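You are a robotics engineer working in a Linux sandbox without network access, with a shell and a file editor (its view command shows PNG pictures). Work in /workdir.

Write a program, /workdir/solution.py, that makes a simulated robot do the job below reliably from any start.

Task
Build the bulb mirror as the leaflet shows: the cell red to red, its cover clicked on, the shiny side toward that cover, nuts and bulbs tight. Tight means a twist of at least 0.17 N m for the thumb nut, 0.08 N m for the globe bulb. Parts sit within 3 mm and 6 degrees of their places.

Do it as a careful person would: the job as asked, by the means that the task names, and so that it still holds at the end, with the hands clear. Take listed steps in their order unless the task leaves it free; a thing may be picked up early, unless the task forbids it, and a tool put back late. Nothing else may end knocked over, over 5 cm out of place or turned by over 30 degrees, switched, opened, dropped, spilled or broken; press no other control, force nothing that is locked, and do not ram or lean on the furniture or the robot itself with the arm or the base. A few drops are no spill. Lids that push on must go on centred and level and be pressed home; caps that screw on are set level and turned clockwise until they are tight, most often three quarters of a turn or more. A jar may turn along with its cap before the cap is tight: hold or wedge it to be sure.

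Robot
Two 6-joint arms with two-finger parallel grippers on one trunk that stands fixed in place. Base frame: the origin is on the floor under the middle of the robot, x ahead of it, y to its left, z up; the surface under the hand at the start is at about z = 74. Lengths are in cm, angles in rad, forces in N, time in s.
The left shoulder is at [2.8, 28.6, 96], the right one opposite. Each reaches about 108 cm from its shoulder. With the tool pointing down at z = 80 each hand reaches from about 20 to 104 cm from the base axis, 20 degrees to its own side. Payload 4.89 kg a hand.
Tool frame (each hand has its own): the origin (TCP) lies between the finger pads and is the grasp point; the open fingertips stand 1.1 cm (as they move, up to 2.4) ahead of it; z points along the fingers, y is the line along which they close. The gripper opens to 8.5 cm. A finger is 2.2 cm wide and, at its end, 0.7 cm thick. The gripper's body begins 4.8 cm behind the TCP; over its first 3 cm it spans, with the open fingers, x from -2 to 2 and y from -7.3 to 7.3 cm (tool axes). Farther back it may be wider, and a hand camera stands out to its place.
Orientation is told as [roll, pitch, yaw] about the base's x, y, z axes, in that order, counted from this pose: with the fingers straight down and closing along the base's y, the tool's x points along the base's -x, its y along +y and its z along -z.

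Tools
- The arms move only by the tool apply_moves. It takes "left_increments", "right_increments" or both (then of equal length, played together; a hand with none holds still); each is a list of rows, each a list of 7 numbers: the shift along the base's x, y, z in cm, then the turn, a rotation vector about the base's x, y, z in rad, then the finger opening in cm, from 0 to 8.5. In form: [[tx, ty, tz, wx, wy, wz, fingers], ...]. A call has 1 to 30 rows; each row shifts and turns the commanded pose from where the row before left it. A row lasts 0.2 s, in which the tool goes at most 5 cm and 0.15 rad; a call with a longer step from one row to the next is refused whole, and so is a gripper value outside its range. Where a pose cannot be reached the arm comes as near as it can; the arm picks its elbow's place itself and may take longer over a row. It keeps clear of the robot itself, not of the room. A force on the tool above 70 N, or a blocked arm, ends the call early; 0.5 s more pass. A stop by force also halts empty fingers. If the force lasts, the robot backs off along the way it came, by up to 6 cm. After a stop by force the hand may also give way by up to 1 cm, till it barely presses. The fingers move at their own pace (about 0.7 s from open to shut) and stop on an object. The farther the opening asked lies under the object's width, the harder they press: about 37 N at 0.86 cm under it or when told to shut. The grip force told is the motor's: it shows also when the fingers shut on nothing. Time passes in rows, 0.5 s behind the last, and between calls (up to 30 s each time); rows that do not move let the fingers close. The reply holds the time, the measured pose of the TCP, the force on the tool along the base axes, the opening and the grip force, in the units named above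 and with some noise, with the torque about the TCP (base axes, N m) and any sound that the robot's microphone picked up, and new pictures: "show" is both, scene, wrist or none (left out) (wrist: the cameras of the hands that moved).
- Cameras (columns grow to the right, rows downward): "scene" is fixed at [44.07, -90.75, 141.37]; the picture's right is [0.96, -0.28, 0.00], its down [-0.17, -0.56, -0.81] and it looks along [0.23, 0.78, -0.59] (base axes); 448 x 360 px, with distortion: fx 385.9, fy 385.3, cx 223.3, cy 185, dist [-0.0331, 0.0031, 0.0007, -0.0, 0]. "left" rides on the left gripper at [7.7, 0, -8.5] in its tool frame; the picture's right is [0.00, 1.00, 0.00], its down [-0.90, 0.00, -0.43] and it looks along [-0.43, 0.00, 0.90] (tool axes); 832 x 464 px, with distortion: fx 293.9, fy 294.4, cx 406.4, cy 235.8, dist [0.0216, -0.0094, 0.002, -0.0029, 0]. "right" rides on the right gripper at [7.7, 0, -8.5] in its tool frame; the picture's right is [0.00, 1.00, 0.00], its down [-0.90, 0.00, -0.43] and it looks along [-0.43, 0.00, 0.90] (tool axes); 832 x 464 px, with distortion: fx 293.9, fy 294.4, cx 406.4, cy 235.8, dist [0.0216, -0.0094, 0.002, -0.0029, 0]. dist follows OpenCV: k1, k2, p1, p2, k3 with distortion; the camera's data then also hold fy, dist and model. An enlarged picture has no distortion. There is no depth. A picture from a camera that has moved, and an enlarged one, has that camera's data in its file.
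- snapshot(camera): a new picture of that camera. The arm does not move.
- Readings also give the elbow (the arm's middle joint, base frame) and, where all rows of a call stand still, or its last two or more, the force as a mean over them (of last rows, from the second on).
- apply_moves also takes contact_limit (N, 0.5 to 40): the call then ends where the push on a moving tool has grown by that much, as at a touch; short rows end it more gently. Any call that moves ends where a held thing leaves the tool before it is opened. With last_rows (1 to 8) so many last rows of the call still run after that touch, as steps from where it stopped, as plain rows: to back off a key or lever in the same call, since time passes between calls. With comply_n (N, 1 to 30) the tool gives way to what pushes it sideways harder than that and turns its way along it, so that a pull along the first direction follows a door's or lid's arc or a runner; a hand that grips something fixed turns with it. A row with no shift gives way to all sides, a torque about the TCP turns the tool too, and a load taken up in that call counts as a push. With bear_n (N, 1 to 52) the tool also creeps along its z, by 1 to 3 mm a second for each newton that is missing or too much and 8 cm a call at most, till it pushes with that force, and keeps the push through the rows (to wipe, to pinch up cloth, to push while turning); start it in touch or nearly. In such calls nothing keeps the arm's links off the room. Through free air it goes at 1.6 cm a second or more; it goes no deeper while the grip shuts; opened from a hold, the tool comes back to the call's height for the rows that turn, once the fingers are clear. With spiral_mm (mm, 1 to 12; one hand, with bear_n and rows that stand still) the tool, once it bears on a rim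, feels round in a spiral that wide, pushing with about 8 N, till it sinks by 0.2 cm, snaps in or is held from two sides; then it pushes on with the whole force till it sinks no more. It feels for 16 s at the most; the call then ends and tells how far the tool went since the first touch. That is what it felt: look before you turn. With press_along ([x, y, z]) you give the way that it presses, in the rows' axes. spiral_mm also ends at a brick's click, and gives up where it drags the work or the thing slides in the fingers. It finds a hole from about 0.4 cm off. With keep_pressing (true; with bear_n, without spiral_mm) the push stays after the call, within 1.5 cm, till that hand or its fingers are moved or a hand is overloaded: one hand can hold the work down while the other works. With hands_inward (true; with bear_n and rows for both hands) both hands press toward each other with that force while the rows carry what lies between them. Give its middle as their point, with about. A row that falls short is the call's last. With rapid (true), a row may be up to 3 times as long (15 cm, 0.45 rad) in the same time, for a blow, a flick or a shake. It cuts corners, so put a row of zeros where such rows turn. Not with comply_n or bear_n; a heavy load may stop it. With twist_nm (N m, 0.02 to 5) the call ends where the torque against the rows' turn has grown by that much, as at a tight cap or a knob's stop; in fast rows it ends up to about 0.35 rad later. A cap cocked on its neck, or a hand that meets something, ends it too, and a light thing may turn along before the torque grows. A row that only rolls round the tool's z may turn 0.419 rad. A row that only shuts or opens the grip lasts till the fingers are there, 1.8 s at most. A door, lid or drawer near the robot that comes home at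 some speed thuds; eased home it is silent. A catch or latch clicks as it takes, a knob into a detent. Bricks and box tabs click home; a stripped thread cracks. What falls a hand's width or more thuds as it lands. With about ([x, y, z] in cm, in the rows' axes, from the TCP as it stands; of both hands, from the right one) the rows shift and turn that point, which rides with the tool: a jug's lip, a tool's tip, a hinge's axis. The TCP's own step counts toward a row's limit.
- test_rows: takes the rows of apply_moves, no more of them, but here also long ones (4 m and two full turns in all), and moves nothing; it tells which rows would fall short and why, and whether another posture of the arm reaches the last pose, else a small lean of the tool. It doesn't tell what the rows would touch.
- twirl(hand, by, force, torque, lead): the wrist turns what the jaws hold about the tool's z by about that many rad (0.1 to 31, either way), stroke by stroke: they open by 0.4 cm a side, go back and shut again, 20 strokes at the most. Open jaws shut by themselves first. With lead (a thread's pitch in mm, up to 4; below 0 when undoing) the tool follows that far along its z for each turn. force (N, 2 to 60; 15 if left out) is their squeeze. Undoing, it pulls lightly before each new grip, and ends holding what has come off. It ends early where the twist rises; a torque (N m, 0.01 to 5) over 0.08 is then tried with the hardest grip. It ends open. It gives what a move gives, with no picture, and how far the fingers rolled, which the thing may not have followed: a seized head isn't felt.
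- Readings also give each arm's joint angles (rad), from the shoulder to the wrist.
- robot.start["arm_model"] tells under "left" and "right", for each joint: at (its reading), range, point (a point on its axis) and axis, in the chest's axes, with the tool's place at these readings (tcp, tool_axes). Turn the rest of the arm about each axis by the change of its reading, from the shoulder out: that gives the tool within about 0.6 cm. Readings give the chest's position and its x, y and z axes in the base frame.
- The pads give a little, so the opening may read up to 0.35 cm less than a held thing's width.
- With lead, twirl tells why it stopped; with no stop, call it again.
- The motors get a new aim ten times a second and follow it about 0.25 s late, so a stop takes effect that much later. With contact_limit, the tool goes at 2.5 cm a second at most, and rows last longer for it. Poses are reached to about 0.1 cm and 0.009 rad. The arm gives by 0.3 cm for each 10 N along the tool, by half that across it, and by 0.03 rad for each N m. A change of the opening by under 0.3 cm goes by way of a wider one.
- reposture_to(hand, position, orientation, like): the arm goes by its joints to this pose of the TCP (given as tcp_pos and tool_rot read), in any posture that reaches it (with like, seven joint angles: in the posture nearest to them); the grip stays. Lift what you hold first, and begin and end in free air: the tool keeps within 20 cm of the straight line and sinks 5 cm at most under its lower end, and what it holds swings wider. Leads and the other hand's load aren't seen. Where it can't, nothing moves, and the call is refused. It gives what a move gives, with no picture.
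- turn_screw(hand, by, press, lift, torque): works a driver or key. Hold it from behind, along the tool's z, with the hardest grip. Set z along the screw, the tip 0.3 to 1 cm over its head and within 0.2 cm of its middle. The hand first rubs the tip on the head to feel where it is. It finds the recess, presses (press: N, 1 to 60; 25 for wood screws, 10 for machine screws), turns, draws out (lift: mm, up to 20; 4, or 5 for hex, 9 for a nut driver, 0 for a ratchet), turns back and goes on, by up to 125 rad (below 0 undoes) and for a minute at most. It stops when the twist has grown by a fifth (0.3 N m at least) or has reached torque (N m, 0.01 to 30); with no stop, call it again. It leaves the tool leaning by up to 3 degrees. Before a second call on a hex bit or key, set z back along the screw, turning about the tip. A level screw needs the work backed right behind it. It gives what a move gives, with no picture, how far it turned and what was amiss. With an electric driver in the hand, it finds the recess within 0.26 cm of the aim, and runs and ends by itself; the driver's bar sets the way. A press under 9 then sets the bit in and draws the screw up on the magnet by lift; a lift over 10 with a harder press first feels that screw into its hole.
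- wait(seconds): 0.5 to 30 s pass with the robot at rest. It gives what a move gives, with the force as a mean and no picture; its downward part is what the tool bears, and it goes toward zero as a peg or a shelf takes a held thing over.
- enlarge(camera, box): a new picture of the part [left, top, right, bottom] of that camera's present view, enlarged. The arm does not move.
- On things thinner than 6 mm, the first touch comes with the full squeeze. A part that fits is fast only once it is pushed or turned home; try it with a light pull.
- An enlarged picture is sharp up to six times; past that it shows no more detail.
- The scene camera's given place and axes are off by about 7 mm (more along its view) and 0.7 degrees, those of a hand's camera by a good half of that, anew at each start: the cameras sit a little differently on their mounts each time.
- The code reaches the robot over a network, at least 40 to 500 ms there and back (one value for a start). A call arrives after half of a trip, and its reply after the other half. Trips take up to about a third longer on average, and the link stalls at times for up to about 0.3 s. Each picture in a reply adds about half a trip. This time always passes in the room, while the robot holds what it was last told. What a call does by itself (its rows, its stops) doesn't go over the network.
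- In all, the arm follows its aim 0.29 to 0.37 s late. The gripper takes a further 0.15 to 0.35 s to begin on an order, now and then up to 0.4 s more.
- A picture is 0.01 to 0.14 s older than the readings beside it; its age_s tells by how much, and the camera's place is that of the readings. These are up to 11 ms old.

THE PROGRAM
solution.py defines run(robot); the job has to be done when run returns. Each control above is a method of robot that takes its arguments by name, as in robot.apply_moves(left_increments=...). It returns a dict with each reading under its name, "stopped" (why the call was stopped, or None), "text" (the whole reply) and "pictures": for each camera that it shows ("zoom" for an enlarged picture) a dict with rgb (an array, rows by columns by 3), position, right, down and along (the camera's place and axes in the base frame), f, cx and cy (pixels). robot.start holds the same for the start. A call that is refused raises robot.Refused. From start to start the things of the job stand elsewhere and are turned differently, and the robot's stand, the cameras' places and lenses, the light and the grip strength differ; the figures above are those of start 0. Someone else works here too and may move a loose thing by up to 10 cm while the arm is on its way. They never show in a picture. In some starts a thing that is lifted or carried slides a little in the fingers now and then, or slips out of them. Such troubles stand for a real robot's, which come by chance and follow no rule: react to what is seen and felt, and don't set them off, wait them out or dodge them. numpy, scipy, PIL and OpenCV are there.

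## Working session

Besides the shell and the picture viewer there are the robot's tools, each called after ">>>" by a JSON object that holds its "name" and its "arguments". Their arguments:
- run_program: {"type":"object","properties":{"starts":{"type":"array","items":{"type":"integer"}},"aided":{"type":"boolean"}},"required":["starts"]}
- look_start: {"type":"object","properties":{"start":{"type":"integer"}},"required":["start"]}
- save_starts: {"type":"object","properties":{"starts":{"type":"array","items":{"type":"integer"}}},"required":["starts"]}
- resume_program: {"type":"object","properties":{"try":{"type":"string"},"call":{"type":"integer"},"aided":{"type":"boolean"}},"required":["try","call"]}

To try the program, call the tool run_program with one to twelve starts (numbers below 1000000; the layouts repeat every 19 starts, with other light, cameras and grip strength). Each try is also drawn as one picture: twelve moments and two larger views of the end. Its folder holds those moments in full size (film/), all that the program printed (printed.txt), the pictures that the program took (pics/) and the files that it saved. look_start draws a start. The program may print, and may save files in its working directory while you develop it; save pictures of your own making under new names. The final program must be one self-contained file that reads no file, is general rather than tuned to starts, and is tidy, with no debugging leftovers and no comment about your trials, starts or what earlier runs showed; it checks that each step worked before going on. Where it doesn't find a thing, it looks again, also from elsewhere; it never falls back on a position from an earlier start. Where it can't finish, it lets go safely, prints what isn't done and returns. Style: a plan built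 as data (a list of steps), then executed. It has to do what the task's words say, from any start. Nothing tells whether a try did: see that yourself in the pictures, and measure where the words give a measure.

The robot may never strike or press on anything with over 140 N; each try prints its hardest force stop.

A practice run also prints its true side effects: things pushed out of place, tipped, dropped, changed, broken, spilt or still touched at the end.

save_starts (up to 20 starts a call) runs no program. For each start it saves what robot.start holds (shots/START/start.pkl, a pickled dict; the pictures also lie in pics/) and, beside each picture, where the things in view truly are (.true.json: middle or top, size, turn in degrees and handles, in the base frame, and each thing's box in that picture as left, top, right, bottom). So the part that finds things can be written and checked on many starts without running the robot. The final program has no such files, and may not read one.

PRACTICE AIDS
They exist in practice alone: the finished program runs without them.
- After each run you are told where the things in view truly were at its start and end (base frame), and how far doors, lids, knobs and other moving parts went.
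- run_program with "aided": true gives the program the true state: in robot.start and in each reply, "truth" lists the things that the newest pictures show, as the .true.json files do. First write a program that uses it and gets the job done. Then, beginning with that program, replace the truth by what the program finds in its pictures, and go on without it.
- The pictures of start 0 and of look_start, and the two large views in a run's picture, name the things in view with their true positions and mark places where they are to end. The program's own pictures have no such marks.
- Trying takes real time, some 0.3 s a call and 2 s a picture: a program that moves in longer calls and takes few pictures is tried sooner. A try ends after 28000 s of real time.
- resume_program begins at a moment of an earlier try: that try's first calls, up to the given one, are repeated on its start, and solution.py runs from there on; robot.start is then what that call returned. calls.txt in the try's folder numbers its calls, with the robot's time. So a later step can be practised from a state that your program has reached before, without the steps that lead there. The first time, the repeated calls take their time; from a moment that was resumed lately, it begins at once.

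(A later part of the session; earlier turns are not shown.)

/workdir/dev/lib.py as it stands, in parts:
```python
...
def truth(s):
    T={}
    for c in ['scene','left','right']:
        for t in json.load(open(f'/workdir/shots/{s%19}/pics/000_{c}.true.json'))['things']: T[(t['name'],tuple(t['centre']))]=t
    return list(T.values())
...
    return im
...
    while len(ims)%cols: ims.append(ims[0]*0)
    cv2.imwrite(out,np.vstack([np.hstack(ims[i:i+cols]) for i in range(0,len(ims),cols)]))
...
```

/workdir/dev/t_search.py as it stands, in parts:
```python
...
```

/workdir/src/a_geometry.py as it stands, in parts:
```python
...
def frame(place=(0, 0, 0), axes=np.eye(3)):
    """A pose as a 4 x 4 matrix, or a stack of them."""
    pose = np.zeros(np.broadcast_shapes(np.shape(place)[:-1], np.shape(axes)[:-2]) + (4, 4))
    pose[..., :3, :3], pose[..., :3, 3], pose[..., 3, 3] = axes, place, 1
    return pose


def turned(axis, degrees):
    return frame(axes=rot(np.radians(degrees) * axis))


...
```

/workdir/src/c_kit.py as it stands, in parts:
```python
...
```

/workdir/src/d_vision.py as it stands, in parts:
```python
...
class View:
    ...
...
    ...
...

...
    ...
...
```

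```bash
        model.solid([-1.1, side * (pad + 0.7), tip - 4.3], [1.1, side * (pad + 1.4), tip - 0.65])
        model.solid([-2, side * pad, -4.8], [2, side * (pad + 3.3), tip - 4.3])
    model.solid([-2, -7.4, -10], [2, 7.4, -4.8])
    model.solid([-3.75, -3.75, -16], [3.75, 3.75, -8], ROD)
    model.solid([-5.5, -1.5, -12.3], [-3, 1.5, -8.5])
    return model


def camera_model():
    model = Model()
    model.solid([3, -2, -12], [9.3, 2, -8])
    return model


def foot_model():
    model = Model()
    model.box([-11.8, -4.5, 0], [11.8, 4.5, 2.2], 0.42, standing=True)
    for side in (-1, 1):
        model.rod(10 * side, 2, 3.2, 14.3, 0.3)
        model.rod(10 * side, 2, 14.3, 16.0, 0.29)
        model.solid([10 * side - 0.25, 1.75, 16], [10 * side + 0.25, 2.25, 16.3], ROD)
        model.box([3.345 * side, -3.69, 2.2], [3.635 * side, -1.11, 3.9], 0.11, standing=True)
        model.solid([1.8 * side, -3.6, 2.2], [2.4 * side, -1.2, 3.6])
        model.solid([9.3 * side, 0.7, 2.2], [10.7 * side, 3.3, 3.0])
        for end in (-1, 1):
            model.line([5 * side + 0.09 * end, -2.4 + 0.09 * side, 2.21], [5 * side + 0.5 * end, -2.4 + 0.09 * side, 2.21], EZ)
            model.line([5 * side + 0.09 * end, -2.4 - 0.09 * side, 2.21], [5 * side + 0.5 * end, -2.4 - 0.09 * side, 2.21], EZ)
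    model.paint("white", lattice((-11, -7.5, 7.5, 11), (-3.6, -1), [2.2]))
    model.paint("white", lattice((-7.5, -4, 0, 4, 7.5), (0.5, 3.6), [2.2]))
    model.paint("red", lattice([3.49], (-3.1, -2.4, -1.7), (3.0, 3.6)))
    model.paint("dark", lattice([-3.49], (-3.1, -2.4, -1.7), [3.3]))
    return model


def cell_model():
    model = Model()
    model.rod(0, 0, -3.2, 3.2, 0.9, (-1, 1), 0.05)
    model.edge(0.9 * circle(32) + 2.06 * EZ, np.cross(EZ, circle(32)), circle(32), circle(32))
    model.paint("teal", lattice([0], [0], np.linspace(-2.7, 1.2, 6)))
    model.paint("red", lattice([0], [0], (2.5, 2.8)))
    return model


def cover_model():
    model = Model()
    model.box([-4, -1.65, 0], [4, 1.65, 2.3])
    model.solid([-3.8, -1.45, 2.3], [3.8, 1.45, 2.5])
    for side in (-1, 1):
        for z, normal in ((2.5, EZ), (0, -EZ)):
            model.line([-3.8, 1.45 * side, z], [3.8, 1.45 * side, z], normal)
            model.line([3.8 * side, -1.45, z], [3.8 * side, 1.45, z], normal)
    model.paint("pink", lattice(np.linspace(-3.4, 3.4, 5), (-1.1, 1.1), (0.8, 1.9)))
    return model


def post_model():
    model = Model()
    model.solid([-1, -1, 0], [0.7, 1, 11])
    for z, normal in ((0, -EZ), (11, EZ)):
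        model.line([-1, -1, z], [-1, 1, z], normal, -EX)
        model.line([0.71, -0.4, z], [0.71, 0.4, z], normal)
        model.ring(z * EZ, 0.52, normal)
    for side in (-1, 1):
        model.solid([0.7, 0.5 * side, 0], [1.4, side, 11])
        model.line([-1, side, 0], [-1, side, 11], -EX, side * EY)
        model.line([1.4, side, 0], [1.4, side, 11], EX, side * EY)
        model.line([1.4, 0.315 * side, 1], [1.4, 0.315 * side, 10], EX)
        for z, normal in ((0, -EZ), (11, EZ)):
            model.line([-1, side, z], [1.4, side, z], normal, side * EY)
            model.line([1.4, side, z], [1.4, 0.55 * side, z], normal, EX)
        model.line([0.71, 0.5 * side, 11], [1.4, 0.5 * side, 11], EZ)
    model.paint("pink", lattice((-0.5, 0.7), (-0.6, 0.6), np.linspace(0.8, 10.2, 5)))
    return model


def panel_model():
    model = Model()
    model.box([-9.15, -0.25, 0], [9.15, 0.25, 10.85])
    face = lattice((-7, -2.5, 2.5, 7), [0], (4, 6.5, 9))
    model.paint("dark", face + 0.25 * EY, EY)
    model.paint("shiny", face - 0.25 * EY, -EY)
    return model


def bar_model():
    model = Model()
    model.box([-11.4, -1.5, 0], [11.4, 1.5, 1.75])
    for x in (-10, 10):
        model.ring(np.array([x, 0, 1.75]), 0.36, EZ, count=12)
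    for x in (-5.2, 0, 5.2):
        model.rod(x, 0, 1.75, 3.2, 1.13, [1], 0.05)
        model.ring(np.array([x, 0, 3.2]), 0.9, EZ, count=12)
        model.paint("copper", [x, 0, 2.7] + 0.6 * circle(3))
    model.paint("white", lattice((-10.9, -9, -7.5, -2.6, 2.6, 7.5, 9, 10.9), (-0.9, 0.9), [1.4]))
    return model


def nut_model():
    model = Model(0.15)
    model.rod(0, 0, 0.28, 1.265, 1.235, (-1, 1))
    model.rod(0, 0, 0, 0.28, 0.7, [-1])
    model.ring(1.265 * EZ, 0.34, EZ, count=12)
    model.paint("brass", 0.8 * circle(8) + 0.8 * EZ)
    return model


def bulb_model():
    model = Model(0.1)
    model.ball(3.04 * EZ, 1.4)
    model.rod(0, 0, 0.15, 1.2, 0.7)
    model.solid([-0.5, -0.5, 0], [0.5, 0.5, 1.9], ROD)
    model.paint("cream", np.vstack([0.85 * circle(8), NONE]) + 3.04 * EZ)
    return model


def leaflet_model():
    """In the frame of its sheet, which leans back; the stand behind it is taken as solid."""
    model = Model(1.0)
    model.solid([-21, 0.05, 0], [21, 15, 32.3])
    corners = [[-21, 0, 0], [21, 0, 0], [21, 0, 32.3], [-21, 0, 32.3]]
    for k in range(4):
        model.line(corners[k - 1], corners[k], -EY)
    model.paint("paper", lattice(np.linspace(-20, 20, 7), [0], (1, 6, 12, 19, 26)))
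    return model


def tray_model(furniture):
    model = Model(0.5)
    model.solid([-12, -12, 0], [12, 12, 0.5])
    for side in (-1, 1):
        model.solid([11.5 * side, -12, 0], [12 * side, 12, 0.9])
        model.solid([-12, 11.5 * side, 0], [12, 12 * side, 0.9])
        model.line([12 * side, -11.3, 0.7], [12 * side, 11.3, 0.7], EZ)
        model.line([-11.3, 12 * side, 0.7], [11.3, 12 * side, 0.7], EZ)
        if furniture == "cups":
            model.solid([6.1 * side - 0.3, 0.3, 0.5], [6.1 * side + 0.3, 0.9, 1.6], ROD)
            model.solid([2 * side - 6.4, -7.9, 0.5], [2 * side - 5.6, -5.3, 1.5])
        else:
            model.box([7.2 * side, -8.3, 0.5], [8.2 * side, -4.1, 1.5], standing=True)
            model.solid([4.6 * side, 8.6, 0.5], [6.4 * side, 9.8, 3.5])
    for x in (-7.2, 0, 7.2) if furniture == "cups" else ():
        model.rod(x, 7.7, 0.5, 2, 1.2, [1])
        model.ring(np.array([x, 7.7, 2]), 0.85, EZ, count=12)
    model.paint("tray", lattice(np.linspace(-11, 11, 5), np.linspace(-11, 11, 5), [0.5]))
    return model


E
cat > src/c_kit.py <<'E'
# ---------------------------------------------------------------- the kit
UPRIGHT = np.eye(4)
HALF_TURN = (UPRIGHT, turned(EZ, 180))
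QUARTERS = tuple(turned(EZ, angle) for angle in (0, 90, 180, 270))
ANY_SPIN = tuple(turned(EZ, angle) for angle in range(0, 360, 15))


def about(point, turn):
    return frame(point) @ turn @ frame(-np.asarray(point, float))


@dataclass(frozen=True)
class Hold:
    """A way to pinch a part: where, across which of its axes, and how deep the tips may go past that point."""
    point: tuple
    across: int
    width: float
    depths: tuple
    cost: float = 0.0


@dataclass(frozen=True)
class Thread:
    """A thread: how far above its seat the part rests before it is turned, and the twist that makes it tight."""
    start: float
    pitch: float
    torque: float


@dataclass(frozen=True, eq=False)
class Kind:
    name: str
    model: Model
    rests: tuple = (UPRIGHT,)  # the ways in which it can lie, the usual ones first
    usual: int = 1
    alike: tuple = (UPRIGHT,)  # turns that leave it the same
    mistakable: tuple = (UPRIGHT,)  # turns that leave it looking nearly the same
    holds: tuple = ()
    squeeze: float = 9.0  # how far under its width the fingers are told to close
    click: float = 0.0  # how far above its seat it meets a catch
    thread: Thread = None


FOOT = Kind("foot", foot_model(), mistakable=HALF_TURN)
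LEAFLET = Kind("leaflet", leaflet_model(), rests=(turned(EX, -35),))
BULB_TRAY = Kind("bulb tray", tray_model("cups"), mistakable=QUARTERS)
FRAME_TRAY = Kind("frame tray", tray_model("clips"), mistakable=QUARTERS)
CELL = Kind("cell", cell_model(), rests=(turned(EY, 90), UPRIGHT, turned(EY, 180)), alike=ANY_SPIN,
            holds=(Hold((0, 0, 0), 1, 1.8, (0.55, 0.35)), Hold((0, 0, 0.9), 1, 1.8, (0.55,), 0.6),
                   Hold((0, 0, -0.9), 1, 1.8, (0.55,), 0.6)), click=0.4)
COVER = Kind("cover", cover_model(), rests=(UPRIGHT, turned(EX, 90), turned(EY, 90)), alike=HALF_TURN,
             mistakable=(UPRIGHT, about((0, 0, 1.25), turned(EX, 180))),
             holds=(Hold((0, 0, 1.7), 1, 3.3, (0.8, 0.4)), Hold((2.4, 0, 1.7), 1, 3.3, (0.8,), 0.8),
                    Hold((0, 0, 1.3), 0, 8.0, (0.7, 0.3), 1.0)), click=0.5)
POST = Kind("post", post_model(), rests=(UPRIGHT, turned(EX, 90), turned(EY, 90)),
            alike=(UPRIGHT, about((0, 0, 5.5), turned(EX, 180))),
            mistakable=tuple(about((0.2, 0, 0), turn) for turn in QUARTERS),
            holds=(Hold((0.1, 0, 9.0), 1, 2.0, (1.2, 0.6)), Hold((0.2, 0, 9.0), 0, 2.4, (1.2, 0.6), 0.5)))
PANEL = Kind("panel", panel_model(), rests=(turned(EX, 90), turned(EX, -90)), usual=0,
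             alike=(UPRIGHT, about((0, 0, 5.425), turned(EY, 180))), mistakable=HALF_TURN,
             holds=(Hold((0, 0, 9.0), 1, 0.5, (1.3, 0.5)), Hold((4, 0, 9.0), 1, 0.5, (1.3,), 0.8),
                    Hold((-4, 0, 9.0), 1, 0.5, (1.3,), 0.8)))
BAR = Kind("light bar", bar_model(), rests=(UPRIGHT, turned(EX, 90), turned(EX, 180)), alike=HALF_TURN,
           holds=(Hold((0, 0, 0.9), 1, 3.0, (0.55, 0.2)), Hold((2.6, 0, 0.9), 1, 3.0, (0.55, 0.2), 0.5),
                  Hold((5.2, 0, 0.9), 1, 3.0, (0.55,), 1.2)))
NUT = Kind("nut", nut_model(), rests=(UPRIGHT, turned(EX, 90)), alike=ANY_SPIN,
           mistakable=(UPRIGHT, about((0, 0, 0.7), turned(EX, 180))),
           holds=(Hold((0, 0, 0.8), 1, 2.45, (0.45, 0.25)),), thread=Thread(0.63, 0.1, 0.26))
BULB = Kind("bulb", bulb_model(), rests=(UPRIGHT, turned(EY, 74)), usual=2, alike=ANY_SPIN,
            holds=(Hold((0, 0, 3.04), 1, 2.8, (1.0, 0.6)),), squeeze=0.5, thread=Thread(0.83, 0.2, 0.14))

PANEL_CLIPS = frame((0, 9.2, 0.5))


@dataclass(frozen=True, eq=False)
class Step:
    """One part, and its seat in the foot's frame: x toward the red plate, y from the cell toward the rods."""
    name: str
    kind: Kind
    seat: np.ndarray


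PLAN = [
    Step("the cell, red end to the red plate", CELL, frame((0, -2.4, 3.22)) @ turned(EY, 90)),
    Step("the cover", COVER, frame((0, -2.4, 2.2))),
    Step("the first post, groove inward", POST, frame((10, 2, 2.2)) @ turned(EZ, 180)),
    Step("the second post, groove inward", POST, frame((-10, 2, 2.2))),
    Step("the panel, shiny side to the cover", PANEL, frame((0, 2, 2.2))),
    Step("the light bar", BAR, frame((0, 2, 13.2))),
    Step("the first nut", NUT, frame((10, 2, 14.97))),
    Step("the second nut", NUT, frame((-10, 2, 14.97))),
    Step("the middle bulb", BULB, frame((0, 2, 15.15))),
    Step("the second bulb", BULB, frame((5.2, 2, 15.15))),
    Step("the third bulb", BULB, frame((-5.2, 2, 15.15))),
]


@dataclass(eq=False)
class Thing:
    kind: Kind
    pose: np.ndarray
    views: list = field(default_factory=list)  # pictures that show it where it is now

    @property
    def middle(self):
        return carry(self.pose, self.kind.model.spots[:, :3].mean(0))

    def skin(self, spacing=0.7):
        return carry(self.pose, self.kind.model.skin(spacing))


def solids_of(things):
    return Solids((thing.kind.model, thing.pose) for thing in things)


def moved(things, change):
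    return [Thing(thing.kind, change @ thing.pose) for thing in things]


def offset(kind, pose, place):
    """How far a part is from a place, in cm and rad, whichever way round it may equally sit."""
    if kind.alike is ANY_SPIN:
        return norm(pose[:3, 3] - place[:3, 3]), angle_between(pose[:3, 2], place[:3, 2])
    return min((gap(pose @ turn, place) for turn in kind.alike), key=lambda found: found[1])


E
cat > src/d_vision.py <<'E'
# ---------------------------------------------------------------- pictures
# Ranges of log(red / green), log(blue / green) and log(green), all relative to the table top.
COLOURS = {
    "table": ((-0.06, 0.05), (-0.06, 0.07), (-1.0, 0.6)),
    "tray": ((-0.08, 0.06), (0.11, 0.32), (-1.0, 0.6)),
    "ground": ((-0.08, 0.06), (-0.06, 0.32), (-1.3, 0.6)),
    "white": ((0.07, 0.18), (0.05, 0.14), (0.05, 2.0)),
    "paper": ((0.07, 0.22), (0.03, 0.15), (-0.4, 2.0)),
    "cream": ((0.08, 0.18), (-0.02, 0.075), (-0.2, 2.0)),
    "pink": ((0.26, 0.6), (0.09, 0.27), (-1.5, 1.0)),
    "teal": ((-2.5, -0.2), (0.0, 0.35), (-1.3, 0.5)),
    "red": ((0.55, 4.0), (-0.05, 0.45), (-3.0, 0.3)),
    "brass": ((0.05, 0.6), (-1.8, -0.13), (-1.5, 1.0)),
    "copper": ((0.2, 0.7), (-0.15, 0.09), (-1.6, 0.6)),
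    "dark": ((0.05, 0.35), (0.03, 0.25), (-3.0, -0.4)),
    "shiny": ((-3.0, 4.0), (-3.0, 3.0), (-0.45, 2.0)),
}
SOFTNESS = (0.04, 0.04, 0.25)


def tones(image):
    logs = np.log(cv2.GaussianBlur(image, (0, 0), 0.8) + 6)
    return np.stack([logs[..., 0] - logs[..., 1], logs[..., 2] - logs[..., 1], logs[..., 1]], -1)


@dataclass
class Camera:
    """What is learnt about a hand's camera: how it really sits, and how it sees the table's colour."""
    correction: np.ndarray = field(default_factory=lambda: np.eye(4))
    table_tone: np.ndarray = field(default_factory=lambda: np.zeros(3))

    def balance(self, views):
        ground = lattice(np.arange(45, 90, 1.5), np.arange(-55, 55, 1.5), [TABLE])
        seen = np.vstack([view.sample(tones(view.image), ground)[view.sees(ground)] for view in views])
        guesses = seen[::len(seen) // 200 + 1]
        like = norm(seen[None, :, :2] - guesses[:, None, :2]) < 0.03
        self.table_tone = np.median(seen[like[like.sum(1).argmax()]], 0)


class View:
    """A picture, its camera's place, and the parts of the robot that may be in it."""

    def __init__(self, picture, camera, robot):
        left, _, right = np.linalg.svd(np.array([picture["right"], picture["down"], picture["along"]], float).T)
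        self.told, self.camera, self.robot = frame(picture["position"], left @ right), camera, robot
        self.focal = np.array([picture["f"], picture.get("fy", picture["f"])], float)
        self.centre = np.array([picture["cx"], picture["cy"]], float) - 0.5
        self.distortion = picture.get("dist")
        self.rgb = picture["rgb"]
        self.size = np.array(self.rgb.shape[1::-1])
        self.cache = {}

    @property
    def pose(self):
        return self.told @ self.camera.correction

    @property
    def eye(self):
        return self.pose[:3, 3]

    @property
    def image(self):
        return self.level(0)

    def level(self, halvings):
        if halvings not in self.cache:
            self.cache[halvings] = cv2.pyrDown(self.level(halvings - 1)) if halvings else self.rgb.astype(np.float32)
        return self.cache[halvings]

    def project(self, points):
        pose = self.pose
        local = (points - pose[:3, 3]) @ pose[:3, :3]
        flat = local[..., :2] / np.maximum(local[..., 2:], 0.05)
        if self.distortion is not None:
            k1, k2, p1, p2, k3 = self.distortion
            x, y, square = flat[..., 0], flat[..., 1], np.minimum((flat * flat).sum(-1), 4)
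            gain = 1 + square * (k1 + square * (k2 + square * k3))
            flat = np.stack([x * gain + 2 * p1 * x * y + p2 * (square + 2 * x * x),
                             y * gain + 2 * p2 * x * y + p1 * (square + 2 * y * y)], -1)
        return flat * self.focal + self.centre

    def frames(self, pixels, margin=0):
        return ((pixels >= margin) & (pixels <= self.size - 1 - margin)).all(-1)

    def index(self, pixels):
        whole = np.clip(pixels + 0.5, 0, self.size - 1).astype(int)
        return whole[..., 1], whole[..., 0]

    def sample(self, image, points):
        return image[self.index(self.project(points))]

    def sees(self, points):
        return self.frames(self.project(points)) & ~self.robot.hides(points, self.eye, 0.1)

    def colour(self, name):
        """How well each pixel fits a colour, from 0 to 255."""
        if name not in self.cache:
            low, high = np.array(COLOURS[name], np.float32).T
            tone = tones(self.image) - self.camera.table_tone.astype(np.float32)
            inside = (np.minimum(tone - low, high - tone) / np.float32(SOFTNESS)).min(-1)
            self.cache[name] = (255 * np.clip(0.5 + inside, 0, 1)).astype(np.uint8)
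        return self.cache[name]

    def free_of(self, solids):
        """The pixels that none of the solids covers."""
        pixels = lattice(np.arange(0, self.size[0], 4), np.arange(0, self.size[1], 4))
        ends = carry(self.pose, 70 * np.c_[(pixels - self.centre) / self.focal, np.ones(len(pixels))])
        covered = np.concatenate([solids.hides(part, self.eye, 0.25) for part in np.array_split(ends, 26)])
        coarse = covered.reshape(-1, (self.size[1] + 3) // 4).T
        return ~np.kron(coarse, np.ones((4, 4), bool))[:self.size[1], :self.size[0]]

    def forget(self):
        self.cache.clear()


def visible_edges(view, things, others):
    """The things' edges that show in a view, past each other, the other things and the robot."""
    eye, found = view.eye, []
    for thing in things:
        points, ways, out, outer = thing.kind.model.outline(carry(inverse(thing.pose), eye))
        axes = thing.pose[:3, :3].T
        found.append((carry(thing.pose, points), ways @ axes, out @ axes, outer))
    columns = [np.concatenate(column) for column in zip(*found)]
    keep = np.flatnonzero(view.frames(view.project(columns[0]), 5))
    for solids, grow in ((view.robot, 0.12), (solids_of(things), -0.03), (others, 0.06)):
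        keep = keep[~solids.hides(columns[0][keep], eye, grow)]
    return [column[keep] for column in columns]


@dataclass
class Edges:
    """Model edges in one view, and how far outward of them (cm) the picture's edges lie."""
    points: np.ndarray
    out: np.ndarray
    outer: np.ndarray
    miss: np.ndarray
    found: np.ndarray
    pixel: float

    def slopes(self, pivot):
        """How the edges move outward with a shift and a turn in the pivot's axes."""
        axes = pivot[:3, :3]
        return np.hstack([self.out @ axes, np.cross(self.points - pivot[:3, 3], self.out) @ axes])

    @property
    def weight(self):
        return min(1, 40 / (len(self.miss) + 1)) / (0.015 ** 2 + (0.5 * self.pixel) ** 2)

    @property
    def matched(self):
        return self.found & (np.abs(self.miss) < 0.03 + 1.1 * self.pixel)


def measure_edges(view, things, others, reach):
    """Looks for an edge in the picture across each model edge, up to reach cm to either side."""
    points, ways, out, outer = visible_edges(view, things, others)
    if len(points) < 5:
        return Edges(points[:0], out[:0], outer[:0], np.zeros(0), np.zeros(0, bool), 1.0)
    pixels = view.project(points)
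    along = unit(view.project(points + 0.01 * ways) - pixels)
    across = along[:, ::-1] * [1, -1]
    scale = ((view.project(points + 0.01 * out) - pixels) * across).sum(1) / 0.01
    across, scale = across * np.sign(scale)[:, None], np.maximum(np.abs(scale), 1)
    span = max(2.5, reach * np.median(scale))
    halvings = int(np.clip(np.ceil(np.log2(span / 9)), 0, 3))
    span /= 2 ** halvings
    steps = np.arange(-np.ceil(span) - 3, np.ceil(span) + 3.1, 0.5)
    line = pixels[:, None] / 2 ** halvings + steps[:, None] * across[:, None]
    profile = sum(cv2.remap(view.level(halvings), (line + side * along[:, None]).astype(np.float32), None, cv2.INTER_CUBIC,
                            borderMode=cv2.BORDER_REPLICATE) for side in (-1.5, 0, 1.5)) / 3
    slope = 2 * norm(gaussian_filter1d(profile, 1.7, axis=1, order=1))
    inner = slope[:, 1:-1]
    peaks = (inner > slope[:, :-2]) & (inner >= slope[:, 2:]) & (np.abs(steps[1:-1]) <= span) & (inner > 3.5)
    best = (peaks * np.sqrt(inner) * np.exp(-0.5 * (steps[1:-1] / (0.7 * span)) ** 2)).argmax(1) + 1
    before, top, after = (slope[np.arange(len(best)), best + k] for k in (-1, 0, 1))
    place = steps[best] + np.clip(0.25 * (before - after) / np.minimum(before - 2 * top + after, -1e-6), -0.25, 0.25)
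    return Edges(points, out, outer, place * 2 ** halvings / scale, peaks.any(1), 1 / np.median(scale))


def robust_step(measured, slopes, spread, so_far, reach):
    """The change that best lays the model edges on the measured ones, given how far it may spread.

    Each picture may also show its silhouettes a little fat or thin."""
    count = len(spread)
    slopes = np.vstack([np.hstack([part, np.outer(edges.outer, np.arange(len(measured)) == k)])
                        for k, (edges, part) in enumerate(zip(measured, slopes))])
    miss = np.concatenate([edges.miss for edges in measured])
    weight = np.concatenate([edges.weight * edges.found for edges in measured])
    width = np.concatenate([np.full(len(edges.miss), max(0.25 * reach, 0.8 * edges.pixel)) for edges in measured])
    prior = 1 / np.r_[spread, [0.01 + 0.3 * edges.pixel for edges in measured]] ** 2
    so_far, step = np.r_[so_far, np.zeros(len(measured))], np.zeros(len(prior))
    for _ in range(6):
        trusted = slopes.T * (weight / (1 + ((miss - slopes @ step) / width) ** 2))
        step = np.linalg.solve(trusted @ slopes + np.diag(prior), trusted @ miss - prior * so_far)
    return step[:count]


def edge_share(things, views, others):
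    """The share of the things' visible edges that the pictures bear out."""
    measured = [measure_edges(view, things, others, 0.1) for view in views]
    trust = [edges.weight ** 0.5 for edges in measured]
    total = sum(weight * len(edges.miss) for weight, edges in zip(trust, measured))
    enough = sum(len(edges.miss) for edges in measured) >= 12
    return sum(weight * edges.matched.sum() for weight, edges in zip(trust, measured)) / total if enough else 0.0


def colour_share(things, views, others):
    """How well the things' colours show where they should."""
    votes = []
    for view, thing in product(views, things):
        model = thing.kind.model
        points, normals = carry(thing.pose, model.spots[:, :3]), model.spots[:, 3:] @ thing.pose[:3, :3].T
        shown = view.sees(points) & (~normals.any(1) | ((normals * unit(view.eye - points)).sum(1) > 0.15))
        for solids in (others, solids_of(other for other in things if other is not thing)):
            shown &= ~solids.hides(points, view.eye, -0.1)
        for name in set(model.colours[shown]):
            votes += list(view.sample(view.colour(name), points[shown & (model.colours == name)]) / 255)
    return (sum(votes) + 0.5) / (len(votes) + 1)


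@dataclass
class Fit:
    change: np.ndarray
    edges: float
    colour: float

    @property
    def score(self):
        return self.edges + 0.4 * self.colour

    @property
    def good(self):
        return self.edges > 0.5 and self.colour > 0.35


def fit(things, views, others, pivot, spread, reach=0.4, tries=1):
    """Finds the rigid change that lays the things' edges on the pictures.

    spread tells how far they may shift and turn in the pivot's axes. Further tries start elsewhere in it."""
    dice, best = np.random.default_rng(0), None
    for attempt in range(tries):
        state, now = dice.normal(size=6) * spread * (attempt > 0), reach
        for shrink in (1, 0.7, 0.6, 0.6, 0.6, 1):
            now = max(0.08, now * shrink)
            there = pivot @ twist(state)
            measured = [measure_edges(view, moved(things, there @ inverse(pivot)), others, now) for view in views]
            slopes = [edges.slopes(frame(there[:3, 3], pivot[:3, :3])) for edges in measured]
            step = robust_step(measured, slopes, spread, state, now)
            state = np.r_[state[:3] + step[:3], rotvec(rot(step[3:]) @ rot(state[3:]))]
        change = pivot @ twist(state) @ inverse(pivot)
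        placed = moved(things, change)
        found = Fit(change, edge_share(placed, views, others), colour_share(placed, views, others))
        if best is None or found.score > best.score + 0.01:
            best = found
        if best.edges > 0.8 and best.good:
            break
    return best


ON_TABLE = np.array([0.5, 0.5, 0.003, 3e-4, 3e-4, 0.04])
LOOSE = np.array([0.4, 0.4, 0.4, 0.15, 0.15, 0.15])
MOUNTING = np.array([0.3, 0.3, 0.6, 0.008, 0.008, 0.008])


def calibrate(foot, views, others, reaches):
    """Adjusts the foot's place and the cameras' mountings together, till all views agree."""
    cameras = list({id(view.camera): view.camera for view in views}.values())
    for reach in reaches:
        pivot = frame(foot.pose[:3, 3])
        measured = [measure_edges(view, [foot], others, reach) for view in views]
        slopes = [np.hstack([edges.slopes(pivot)] + [-edges.slopes(view.pose) * (view.camera is camera) for camera in cameras])
                  for view, edges in zip(views, measured)]
        so_far = np.concatenate([np.zeros(6)] + [np.r_[c.correction[:3, 3], rotvec(c.correction)] for c in cameras])
        spread = np.concatenate([ON_TABLE * [1, 1, 0.01, 0.01, 0.01, 1]] + [MOUNTING] * len(cameras))
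        step = robust_step(measured, slopes, spread, so_far, reach).reshape(-1, 6)
        foot.pose = pivot @ twist(step[0]) @ inverse(pivot) @ foot.pose
        for camera, change in zip(cameras, step[1:]):
            camera.correction = camera.correction @ twist(change)


class Atlas:
    """Maps of where, at any height over a stretch of the table, the views agree on a colour."""

    def __init__(self, views, low, high, step=0.5):
        self.views, self.step = views, step
        self.xs, self.ys = (np.arange(low[k], high[k], step) for k in (0, 1))
        self.grid = np.stack(np.meshgrid(self.xs, self.ys, [0], indexing="ij"), -1)[:, :, 0]
        self.clear = [view.free_of(view.robot) for view in views]
        self.pixels, self.covers = {}, {}

    def unexplained(self, colour, known):
        """For each view, the pixels whose colour is not that of a known thing."""
        masks = list(self.clear)
        for thing in known:
            if thing.kind in (LEAFLET, PANEL) or colour in thing.kind.model.colours or (
                    colour in ("cream", "paper") and "white" in thing.kind.model.colours):
                if thing not in self.covers:
                    self.covers[thing] = [view.free_of(solids_of([thing])) for view in self.views]
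                masks = [mask & free for mask, free in zip(masks, self.covers[thing])]
        return masks

    def layer(self, colour, height, masks):
        if height not in self.pixels:
            spots = [view.project(self.grid + height * EZ) for view in self.views]
            self.pixels[height] = [(np.ravel_multi_index(view.index(at), view.size[::-1]).astype(np.int32), view.frames(at))
                                   for view, at in zip(self.views, spots)]
        votes, voters = 0, 0.3
        for view, mask, (index, framed) in zip(self.views, masks, self.pixels[height]):
            counts = framed & mask.ravel()[index]
            votes, voters = votes + counts * view.colour(colour).ravel()[index].astype(np.float32), voters + counts
        return (votes / voters / 255).astype(np.float32)

    def search(self, things, known, turns, count):
        """The best places for things that stand together around the origin, as (score, shift and turn)."""
        points = np.vstack([carry(thing.pose, thing.kind.model.spots[:, :3]) for thing in things])
        colours = np.concatenate([thing.kind.model.colours for thing in things])
        facing = np.concatenate([thing.kind.model.spots[:, 3:] @ thing.pose[2, :3] for thing in things]) > -0.5
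        points, colours = points[facing], colours[facing]
        skin = things[0].skin()
        skin = skin[skin[:, 2] < points[:, 2].max() + 2]
        low, high = skin.min(0) - 0.7, skin.max(0) + 0.7
        around = circle(20) / np.abs(circle(20)).max(1, keepdims=True) * (high - low) / 2 + (low + high) / 2
        around[:, 2] = np.percentile(points[:, 2], 80) if things[0].kind is not LEAFLET else \
            np.interp(around[:, 1], *np.sort(points[:, 1:], 0).T)
        inner = len(points)
        points, colours = np.vstack([points, around]), np.append(colours, ["ground"] * len(around))
        masks = {name: self.unexplained(name, known) for name in set(colours)}
        keys = [(name, round(height / 0.7) * 0.7) for name, height in zip(colours, points[:, 2])]
        border = int(norm(points[:, :2]).max() / self.step) + 2
        layers = {key: np.pad(self.layer(*key, masks[key[0]]), border) for key in set(keys)}
        rows, columns = self.grid.shape[:2]
        best, best_turn = np.zeros((rows, columns), np.float32), np.zeros((rows, columns))
        for turn in turns:
            cells = border + np.round(carry(turned(EZ, turn), points)[:, :2] / self.step).astype(int)
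            maps = [layers[key][i:i + rows, j:j + columns] for key, (i, j) in zip(keys, cells)]
            score = sum(maps[:inner]) / inner * (0.15 + 0.85 * sum(maps[inner:]) / len(around))
            best_turn[score > best] = turn
            best = np.maximum(best, score)
        found = []
        for _ in range(count):
            i, j = np.unravel_index(best.argmax(), best.shape)
            found.append((float(best[i, j]), frame(self.grid[i, j]) @ turned(EZ, best_turn[i, j])))
            best[norm(self.grid - self.grid[i, j]) < 2.0] = 0
        return found


def lying(kind, rest, floor):
    """The pose of a thing that lies in a given way at a given height, with its middle over the origin."""
    thing = Thing(kind, rest)
    lowest = 0 if kind is LEAFLET else thing.skin()[:, 2].min()
    return shifted(rest, [-thing.middle[0], -thing.middle[1], floor - lowest])


def best_reading(kind, pose, views, others, spread, reach=0.4, tries=1):
    """Fits a thing from a first guess, also turned in the ways that look nearly the same: (fit, pose)."""
    found = []
    for turn in kind.mistakable:
        thing = Thing(kind, pose @ turn)
        result = fit([thing], views, others, frame(thing.middle), spread, reach, tries)
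        found.append((result.score + 0.02 * (not found), result, result.change @ thing.pose))
    return max(found, key=lambda entry: entry[0])[1:]


E
cat > dev/build.py <<'E'
import glob,sys
def source(upto='z'): return ''.join(open(f).read() for f in sorted(glob.glob('/workdir/src/*.py')) if f.split('/')[-1][0]<=upto).rstrip()+'\n'
if __name__=='__main__':
    s=source()
    if len(sys.argv)>1:
        open('/workdir/dev/prog.py','w').write(s)
        s=s+'\n\n'+open(f'/workdir/dev/{sys.argv[1]}.py').read()
    open('/workdir/solution.py','w').write(s); compile(s,'solution.py','exec'); print(len(s.splitlines()),'lines')
E
cat > dev/lib.py <<'E'
import sys,json,pickle,time,glob,os; sys.path.insert(0,'/workdir/dev')
import build; open('/workdir/tmp/cur.py','w').write(build.source()); sys.path.insert(0,'/workdir/tmp')
from cur import *
np.set_printoptions(precision=2,suppress=True,linewidth=200)
def truth(s):
    T={}
    for c in ['scene','left','right']:
        for t in json.load(open(f'/workdir/shots/{s%19}/pics/000_{c}.true.json'))['things']: T[(t['name'],tuple(t['centre']))]=t
    return list(T.values())
MOUNT0=frame([7.68,0,-8.48],np.array([[0,1,0],[-.9023,0,-.4311],[-.4311,0,.9023]]).T)
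def mkview(pic,cam,w=8.5):
    v=View(pic,cam,None); v.robot=Solids([(gripper_model(w),v.told@inverse(MOUNT0))]); return v
def overlay(view,groups,others=None):
    im=np.ascontiguousarray(view.rgb[...,::-1]).copy(); allt=[t for g in groups for t in g]+list(others or [])
    for g in groups:
        e=measure_edges(view,g,solids_of([t for t in allt if t not in g]),.1)
        for u,ok in zip(view.project(e.points),e.matched): cv2.circle(im,tuple(int(a) for a in np.round(u*8)),8,(0,255,0) if ok else (0,0,255),-1,cv2.LINE_AA,3)
    return im
def sheet(ims,out,cols=2,w=832):
    ims=[cv2.resize(i,(w,int(w*464/832)),interpolation=cv2.INTER_AREA) for i in ims]
    while len(ims)%cols: ims.append(ims[0]*0)
    cv2.imwrite(out,np.vstack([np.hstack(ims[i:i+cols]) for i in range(0,len(ims),cols)]))
def yaw(p): return np.degrees(np.arctan2(p[1,0],p[0,0]))
E
cat > dev/t_search.py <<'E'
from lib import *
NAMES={'mirror foot':FOOT,'bulb tray':BULB_TRAY,'frame tray':FRAME_TRAY,'grooved post':POST,'light bar':BAR,'battery cover':COVER,'battery cell':CELL,'globe bulb':BULB,'thumb nut':NUT,'mirror leaflet':LEAFLET}
def load(s):
    S=pickle.load(open(f'/workdir/runs/009_start{s}/survey.pkl','rb')); cams={'left':Camera(),'right':Camera()}
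    V=[mkview(p,cams[h]) for h,p in S]
    for c in cams.values(): c.balance([v for v in V if v.camera is c])
    return V,cams
if __name__=='__main__':
  for s in map(int,sys.argv[1:]):
    t0=time.time(); V,cams=load(s); A=Atlas(V,(25,-72),(112,66)); print('==',s,[c.table_tone for c in cams.values()],round(time.time()-t0,1)); T=truth(s); known=[]
    for kind,n in((LEAFLET,1),(FOOT,1),(BULB_TRAY,2),(POST,2),(BAR,1),(COVER,1),(CELL,1),(BULB,3),(NUT,2)):
        t0=time.time(); res=[]
        for rest in kind.rests[:kind.usual]:
            p=lying(kind,rest,TABLE+(.25 if kind.holds else 0))
            res+=[(sc,ch@p) for sc,ch in A.search([Thing(kind,p)],known,range(0,360,6 if kind in(FOOT,LEAFLET,BAR,BULB_TRAY) else 15),n+2)]
        res.sort(key=lambda r:-r[0]); tr=[np.array(t['centre'][:2]) for t in T if NAMES.get(t['name']) is kind or('tray' in t['name'] and kind is BULB_TRAY)]
        print(kind.name.ljust(10),' '.join(f"{sc:.2f}({min([norm(Thing(kind,p).middle[:2]-c) for c in tr]+[99]):.1f})" for sc,p in res),f'{time.time()-t0:.1f}s',(Thing(kind,res[0][1]).middle,yaw(res[0][1]).round()) if kind is LEAFLET else '')
        known+=[Thing(kind,p) for _,p in res[:n if kind is not BULB else 0]]
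E
cd dev && python t_search.py 0 8 13
```

```text
== 0 [array([-0.08, -0.12,  4.95], dtype=float32), array([-0.09, -0.11,  4.8 ], dtype=float32)] 1.5
leaflet    0.45(99.0) 0.44(99.0) 0.43(99.0) 1.4s (array([91.5 , -9.5 , 84.49]), np.float64(120.0))
foot       0.18(46.4) 0.17(7.1) 0.16(45.9) 2.1s 
bulb tray  0.80(0.7) 0.74(0.3) 0.68(1.4) 0.67(1.9) 0.6s 
post       0.53(0.9) 0.47(56.1) 0.44(59.7) 0.44(58.1) 0.9s 
light bar  0.23(0.7) 0.17(46.4) 0.16(54.9) 1.6s 
cover      0.48(0.2) 0.43(2.2) 0.42(1.8) 1.1s 
cell       0.77(0.1) 0.57(2.0) 0.38(4.0) 0.5s 
bulb       0.87(0.5) 0.85(0.3) 0.79(0.1) 0.78(1.0) 0.75(0.4) 0.69(0.4) 0.38(1.1) 0.34(2.0) 0.29(25.7) 0.26(35.5) 0.9s 
nut        0.76(0.2) 0.72(0.6) 0.35(12.8) 0.34(11.1) 0.4s 
== 8 [array([-0.06, -0.12,  4.99], dtype=float32), array([-0.07, -0.11,  4.84], dtype=float32)] 1.4
leaflet    0.49(3.6) 0.46(3.8) 0.45(6.8) 1.5s (array([82.5 ,  6.5 , 84.49]), np.float64(84.0))
foot       0.38(1.3) 0.34(3.3) 0.29(3.8) 1.9s 
bulb tray  0.85(0.7) 0.69(1.1) 0.69(3.2) 0.69(1.6) 0.6s 
post       0.53(61.4) 0.48(0.1) 0.45(59.4) 0.44(63.3) 0.8s 
light bar  0.58(0.6) 0.33(1.6) 0.32(5.0) 1.6s 
cover      0.37(0.4) 0.34(62.7) 0.32(2.5) 0.9s 
cell       0.77(0.1) 0.56(2.0) 0.37(2.0) 0.5s 
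bulb       0.83(1.1) 0.83(0.2) 0.78(0.4) 0.77(0.3) 0.68(0.7) 0.59(1.1) 0.43(1.0) 0.38(30.6) 0.30(16.5) 0.28(18.3) 1.0s 
nut        0.79(0.5) 0.79(0.4) 0.31(19.9) 0.29(23.6) 0.4s 
== 13 [array([-0.08, -0.11,  4.88], dtype=float32), array([-0.09, -0.09,  4.72], dtype=float32)] 1.3
leaflet    0.48(2.8) 0.46(7.4) 0.46(4.1) 1.4s (array([83.  ,  8.  , 84.49]), np.float64(84.0))
foot       0.50(0.5) 0.39(2.4) 0.35(1.6) 1.9s 
bulb tray  0.79(1.1) 0.73(0.5) 0.69(4.0) 0.68(6.0) 0.6s 
post       0.50(0.5) 0.46(0.4) 0.41(73.1) 0.38(72.9) 0.7s 
light bar  0.63(0.9) 0.32(5.0) 0.30(5.3) 1.7s 
cover      0.60(0.8) 0.47(1.2) 0.44(2.8) 1.0s 
cell       0.75(0.6) 0.55(2.0) 0.38(3.9) 0.5s 
bulb       0.78(0.3) 0.77(0.7) 0.75(0.3) 0.75(0.3) 0.67(0.3) 0.42(0.4) 0.37(56.3) 0.33(54.3) 0.32(1.6) 0.29(44.4) 1.0s 
nut        0.85(0.9) 0.74(0.9) 0.33(45.2) 0.32(43.5) 0.4s 
```

```bash
cd /workdir/dev && cat > t_cls.py <<'E'
from t_search import *
PAL=dict(table=(0,110,0),tray=(200,100,0),paper=(160,160,160),white=(255,255,255),cream=(150,255,255),pink=(255,0,255),teal=(255,255,0),red=(0,0,255),brass=(0,200,255),copper=(0,90,200),dark=(70,70,70))
def cls(v):
    im=np.zeros_like(v.rgb)
    for n,c in PAL.items(): im[v.colour(n)>127]=c
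    return im
if __name__=='__main__':
    ims=[]
    for s,i in((0,3),(8,3),(8,4),(3,2)):
        V,c=load(s); v=V[i]; m=cls(v); m[~v.free_of(v.robot)]//=3; ims+=[v.rgb[...,::-1],m]
    sheet(ims,'/workdir/tmp/d.png',2,700)
E
python t_cls.py
```

```text
(no output)
```

View /workdir/tmp/d.png

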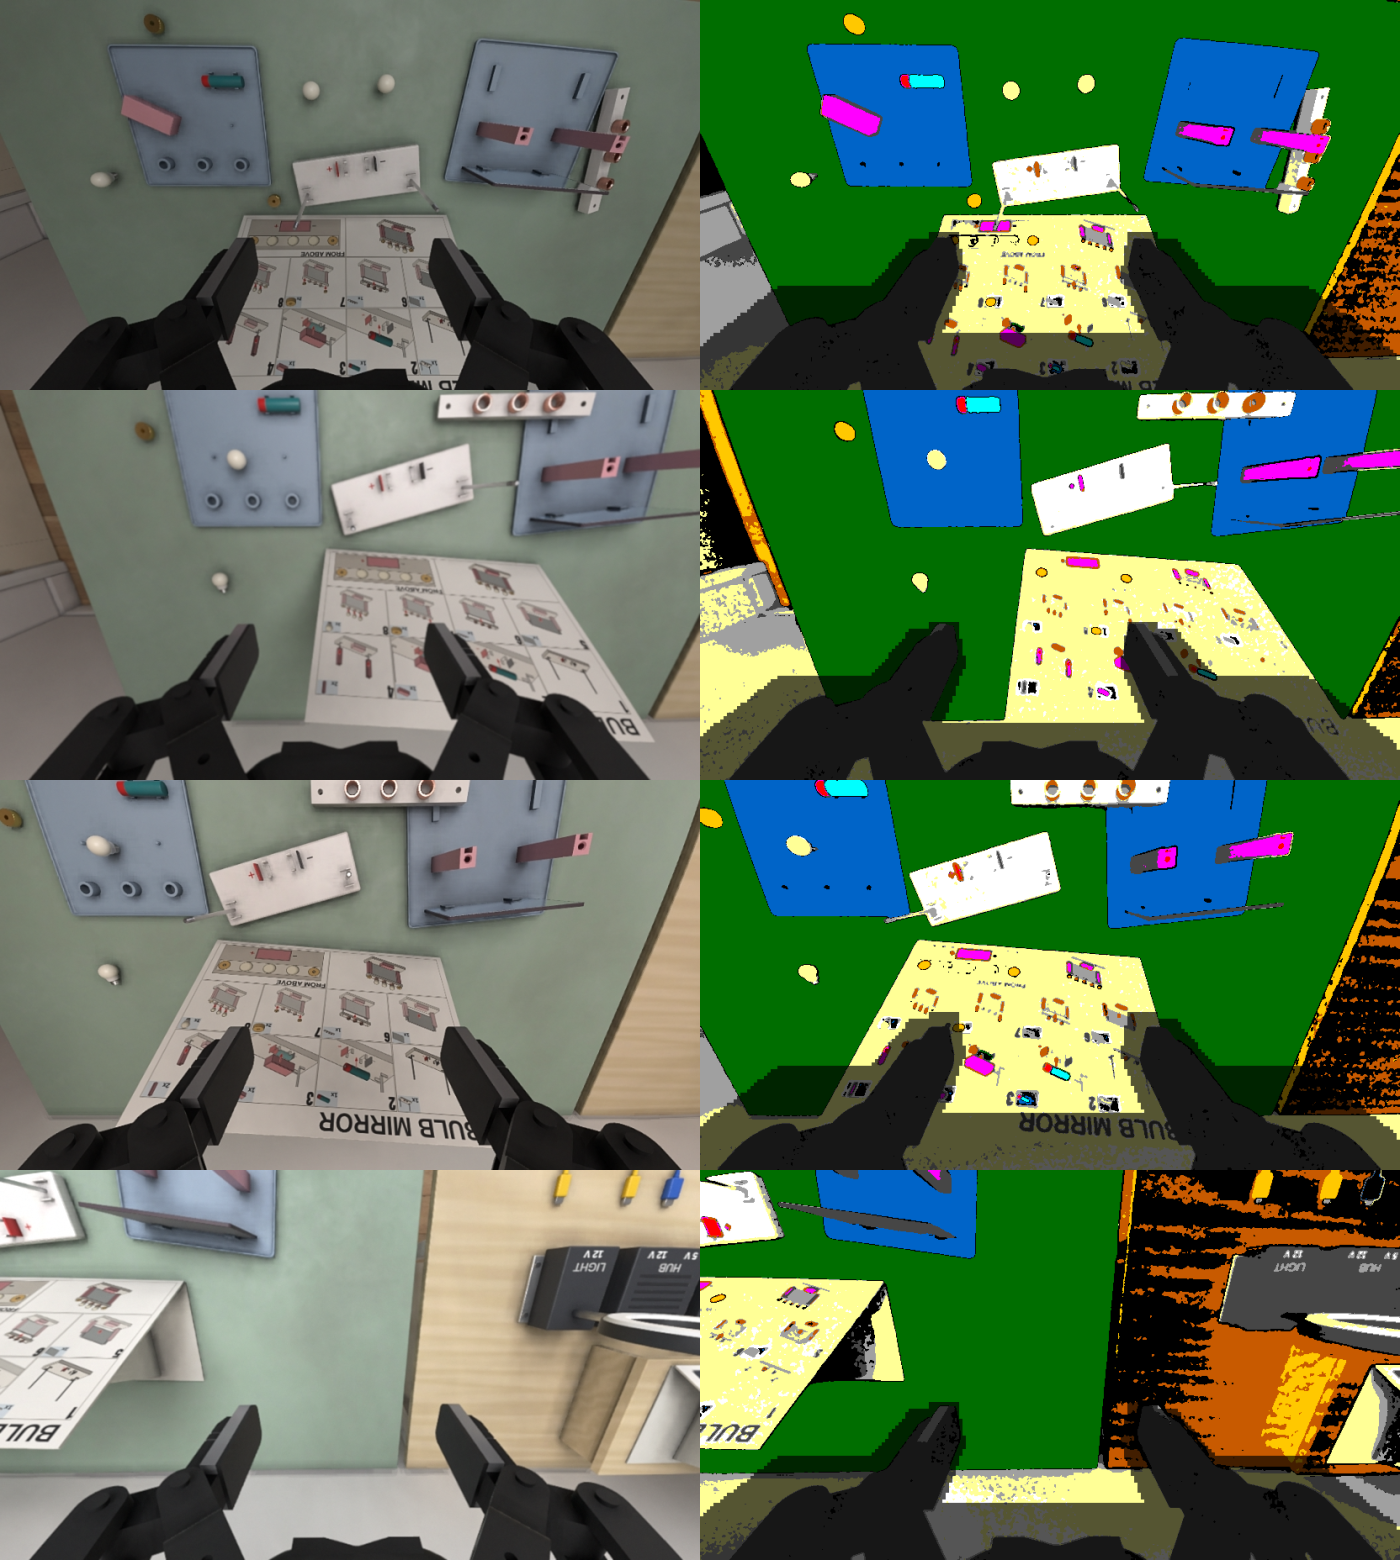

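```bash
cd /workdir/dev && cat > t_leaf.py <<'E'
from t_search import *
from scipy.optimize import minimize
ims=[]
for s,idx in((8,(4,3)),(3,(2,4)),(13,(4,5))):
    V,c=load(s); t=[t for t in truth(s) if 'leaf' in t['name']][0]; print(t)
    P=frame([*t['centre'][:2],74])@turned(EZ,t['yaw'])@frame([0,-9.65,0])@turned(EX,-35)
    for i in idx: ims.append(overlay(V[i],[[Thing(LEAFLET,P)]]))
    A=Atlas(V,(10,-90),(130,90),1); m=A.layer('table',74.,A.clear)>.6; m=cv2.morphologyEx(m.astype(np.uint8),cv2.MORPH_OPEN,np.ones((3,3))); g=A.grid[m>0]; print(g.min(0),g.max(0))
sheet(ims,'/workdir/tmp/d.png',2,800)
E
python t_leaf.py
```

```text
{'name': 'mirror leaflet', 'centre': [86.1, 6.7, 87.3], 'size': [42.0, 19.3, 26.5], 'yaw': -95.0, 'tilt': 0, 'foot_top_z': [74.0, 100.5], 'box': [467, 283, 847, 487]}
[ 39 -62   0] [119  67   0]
{'name': 'mirror leaflet', 'centre': [75.4, -4.9, 87.3], 'size': [42.0, 19.3, 26.5], 'yaw': -92.0, 'tilt': 0, 'foot_top_z': [74.0, 100.5], 'box': [471, 277, 847, 487]}
[ 29 -73   0] [109  56   0]
{'name': 'mirror leaflet', 'centre': [85.8, 8.4, 87.3], 'size': [42.0, 19.3, 26.5], 'yaw': -91.0, 'tilt': 0, 'foot_top_z': [74.0, 100.5], 'box': [485, 215, 847, 477]}
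[ 39 -53   0] [118  77   0]
```

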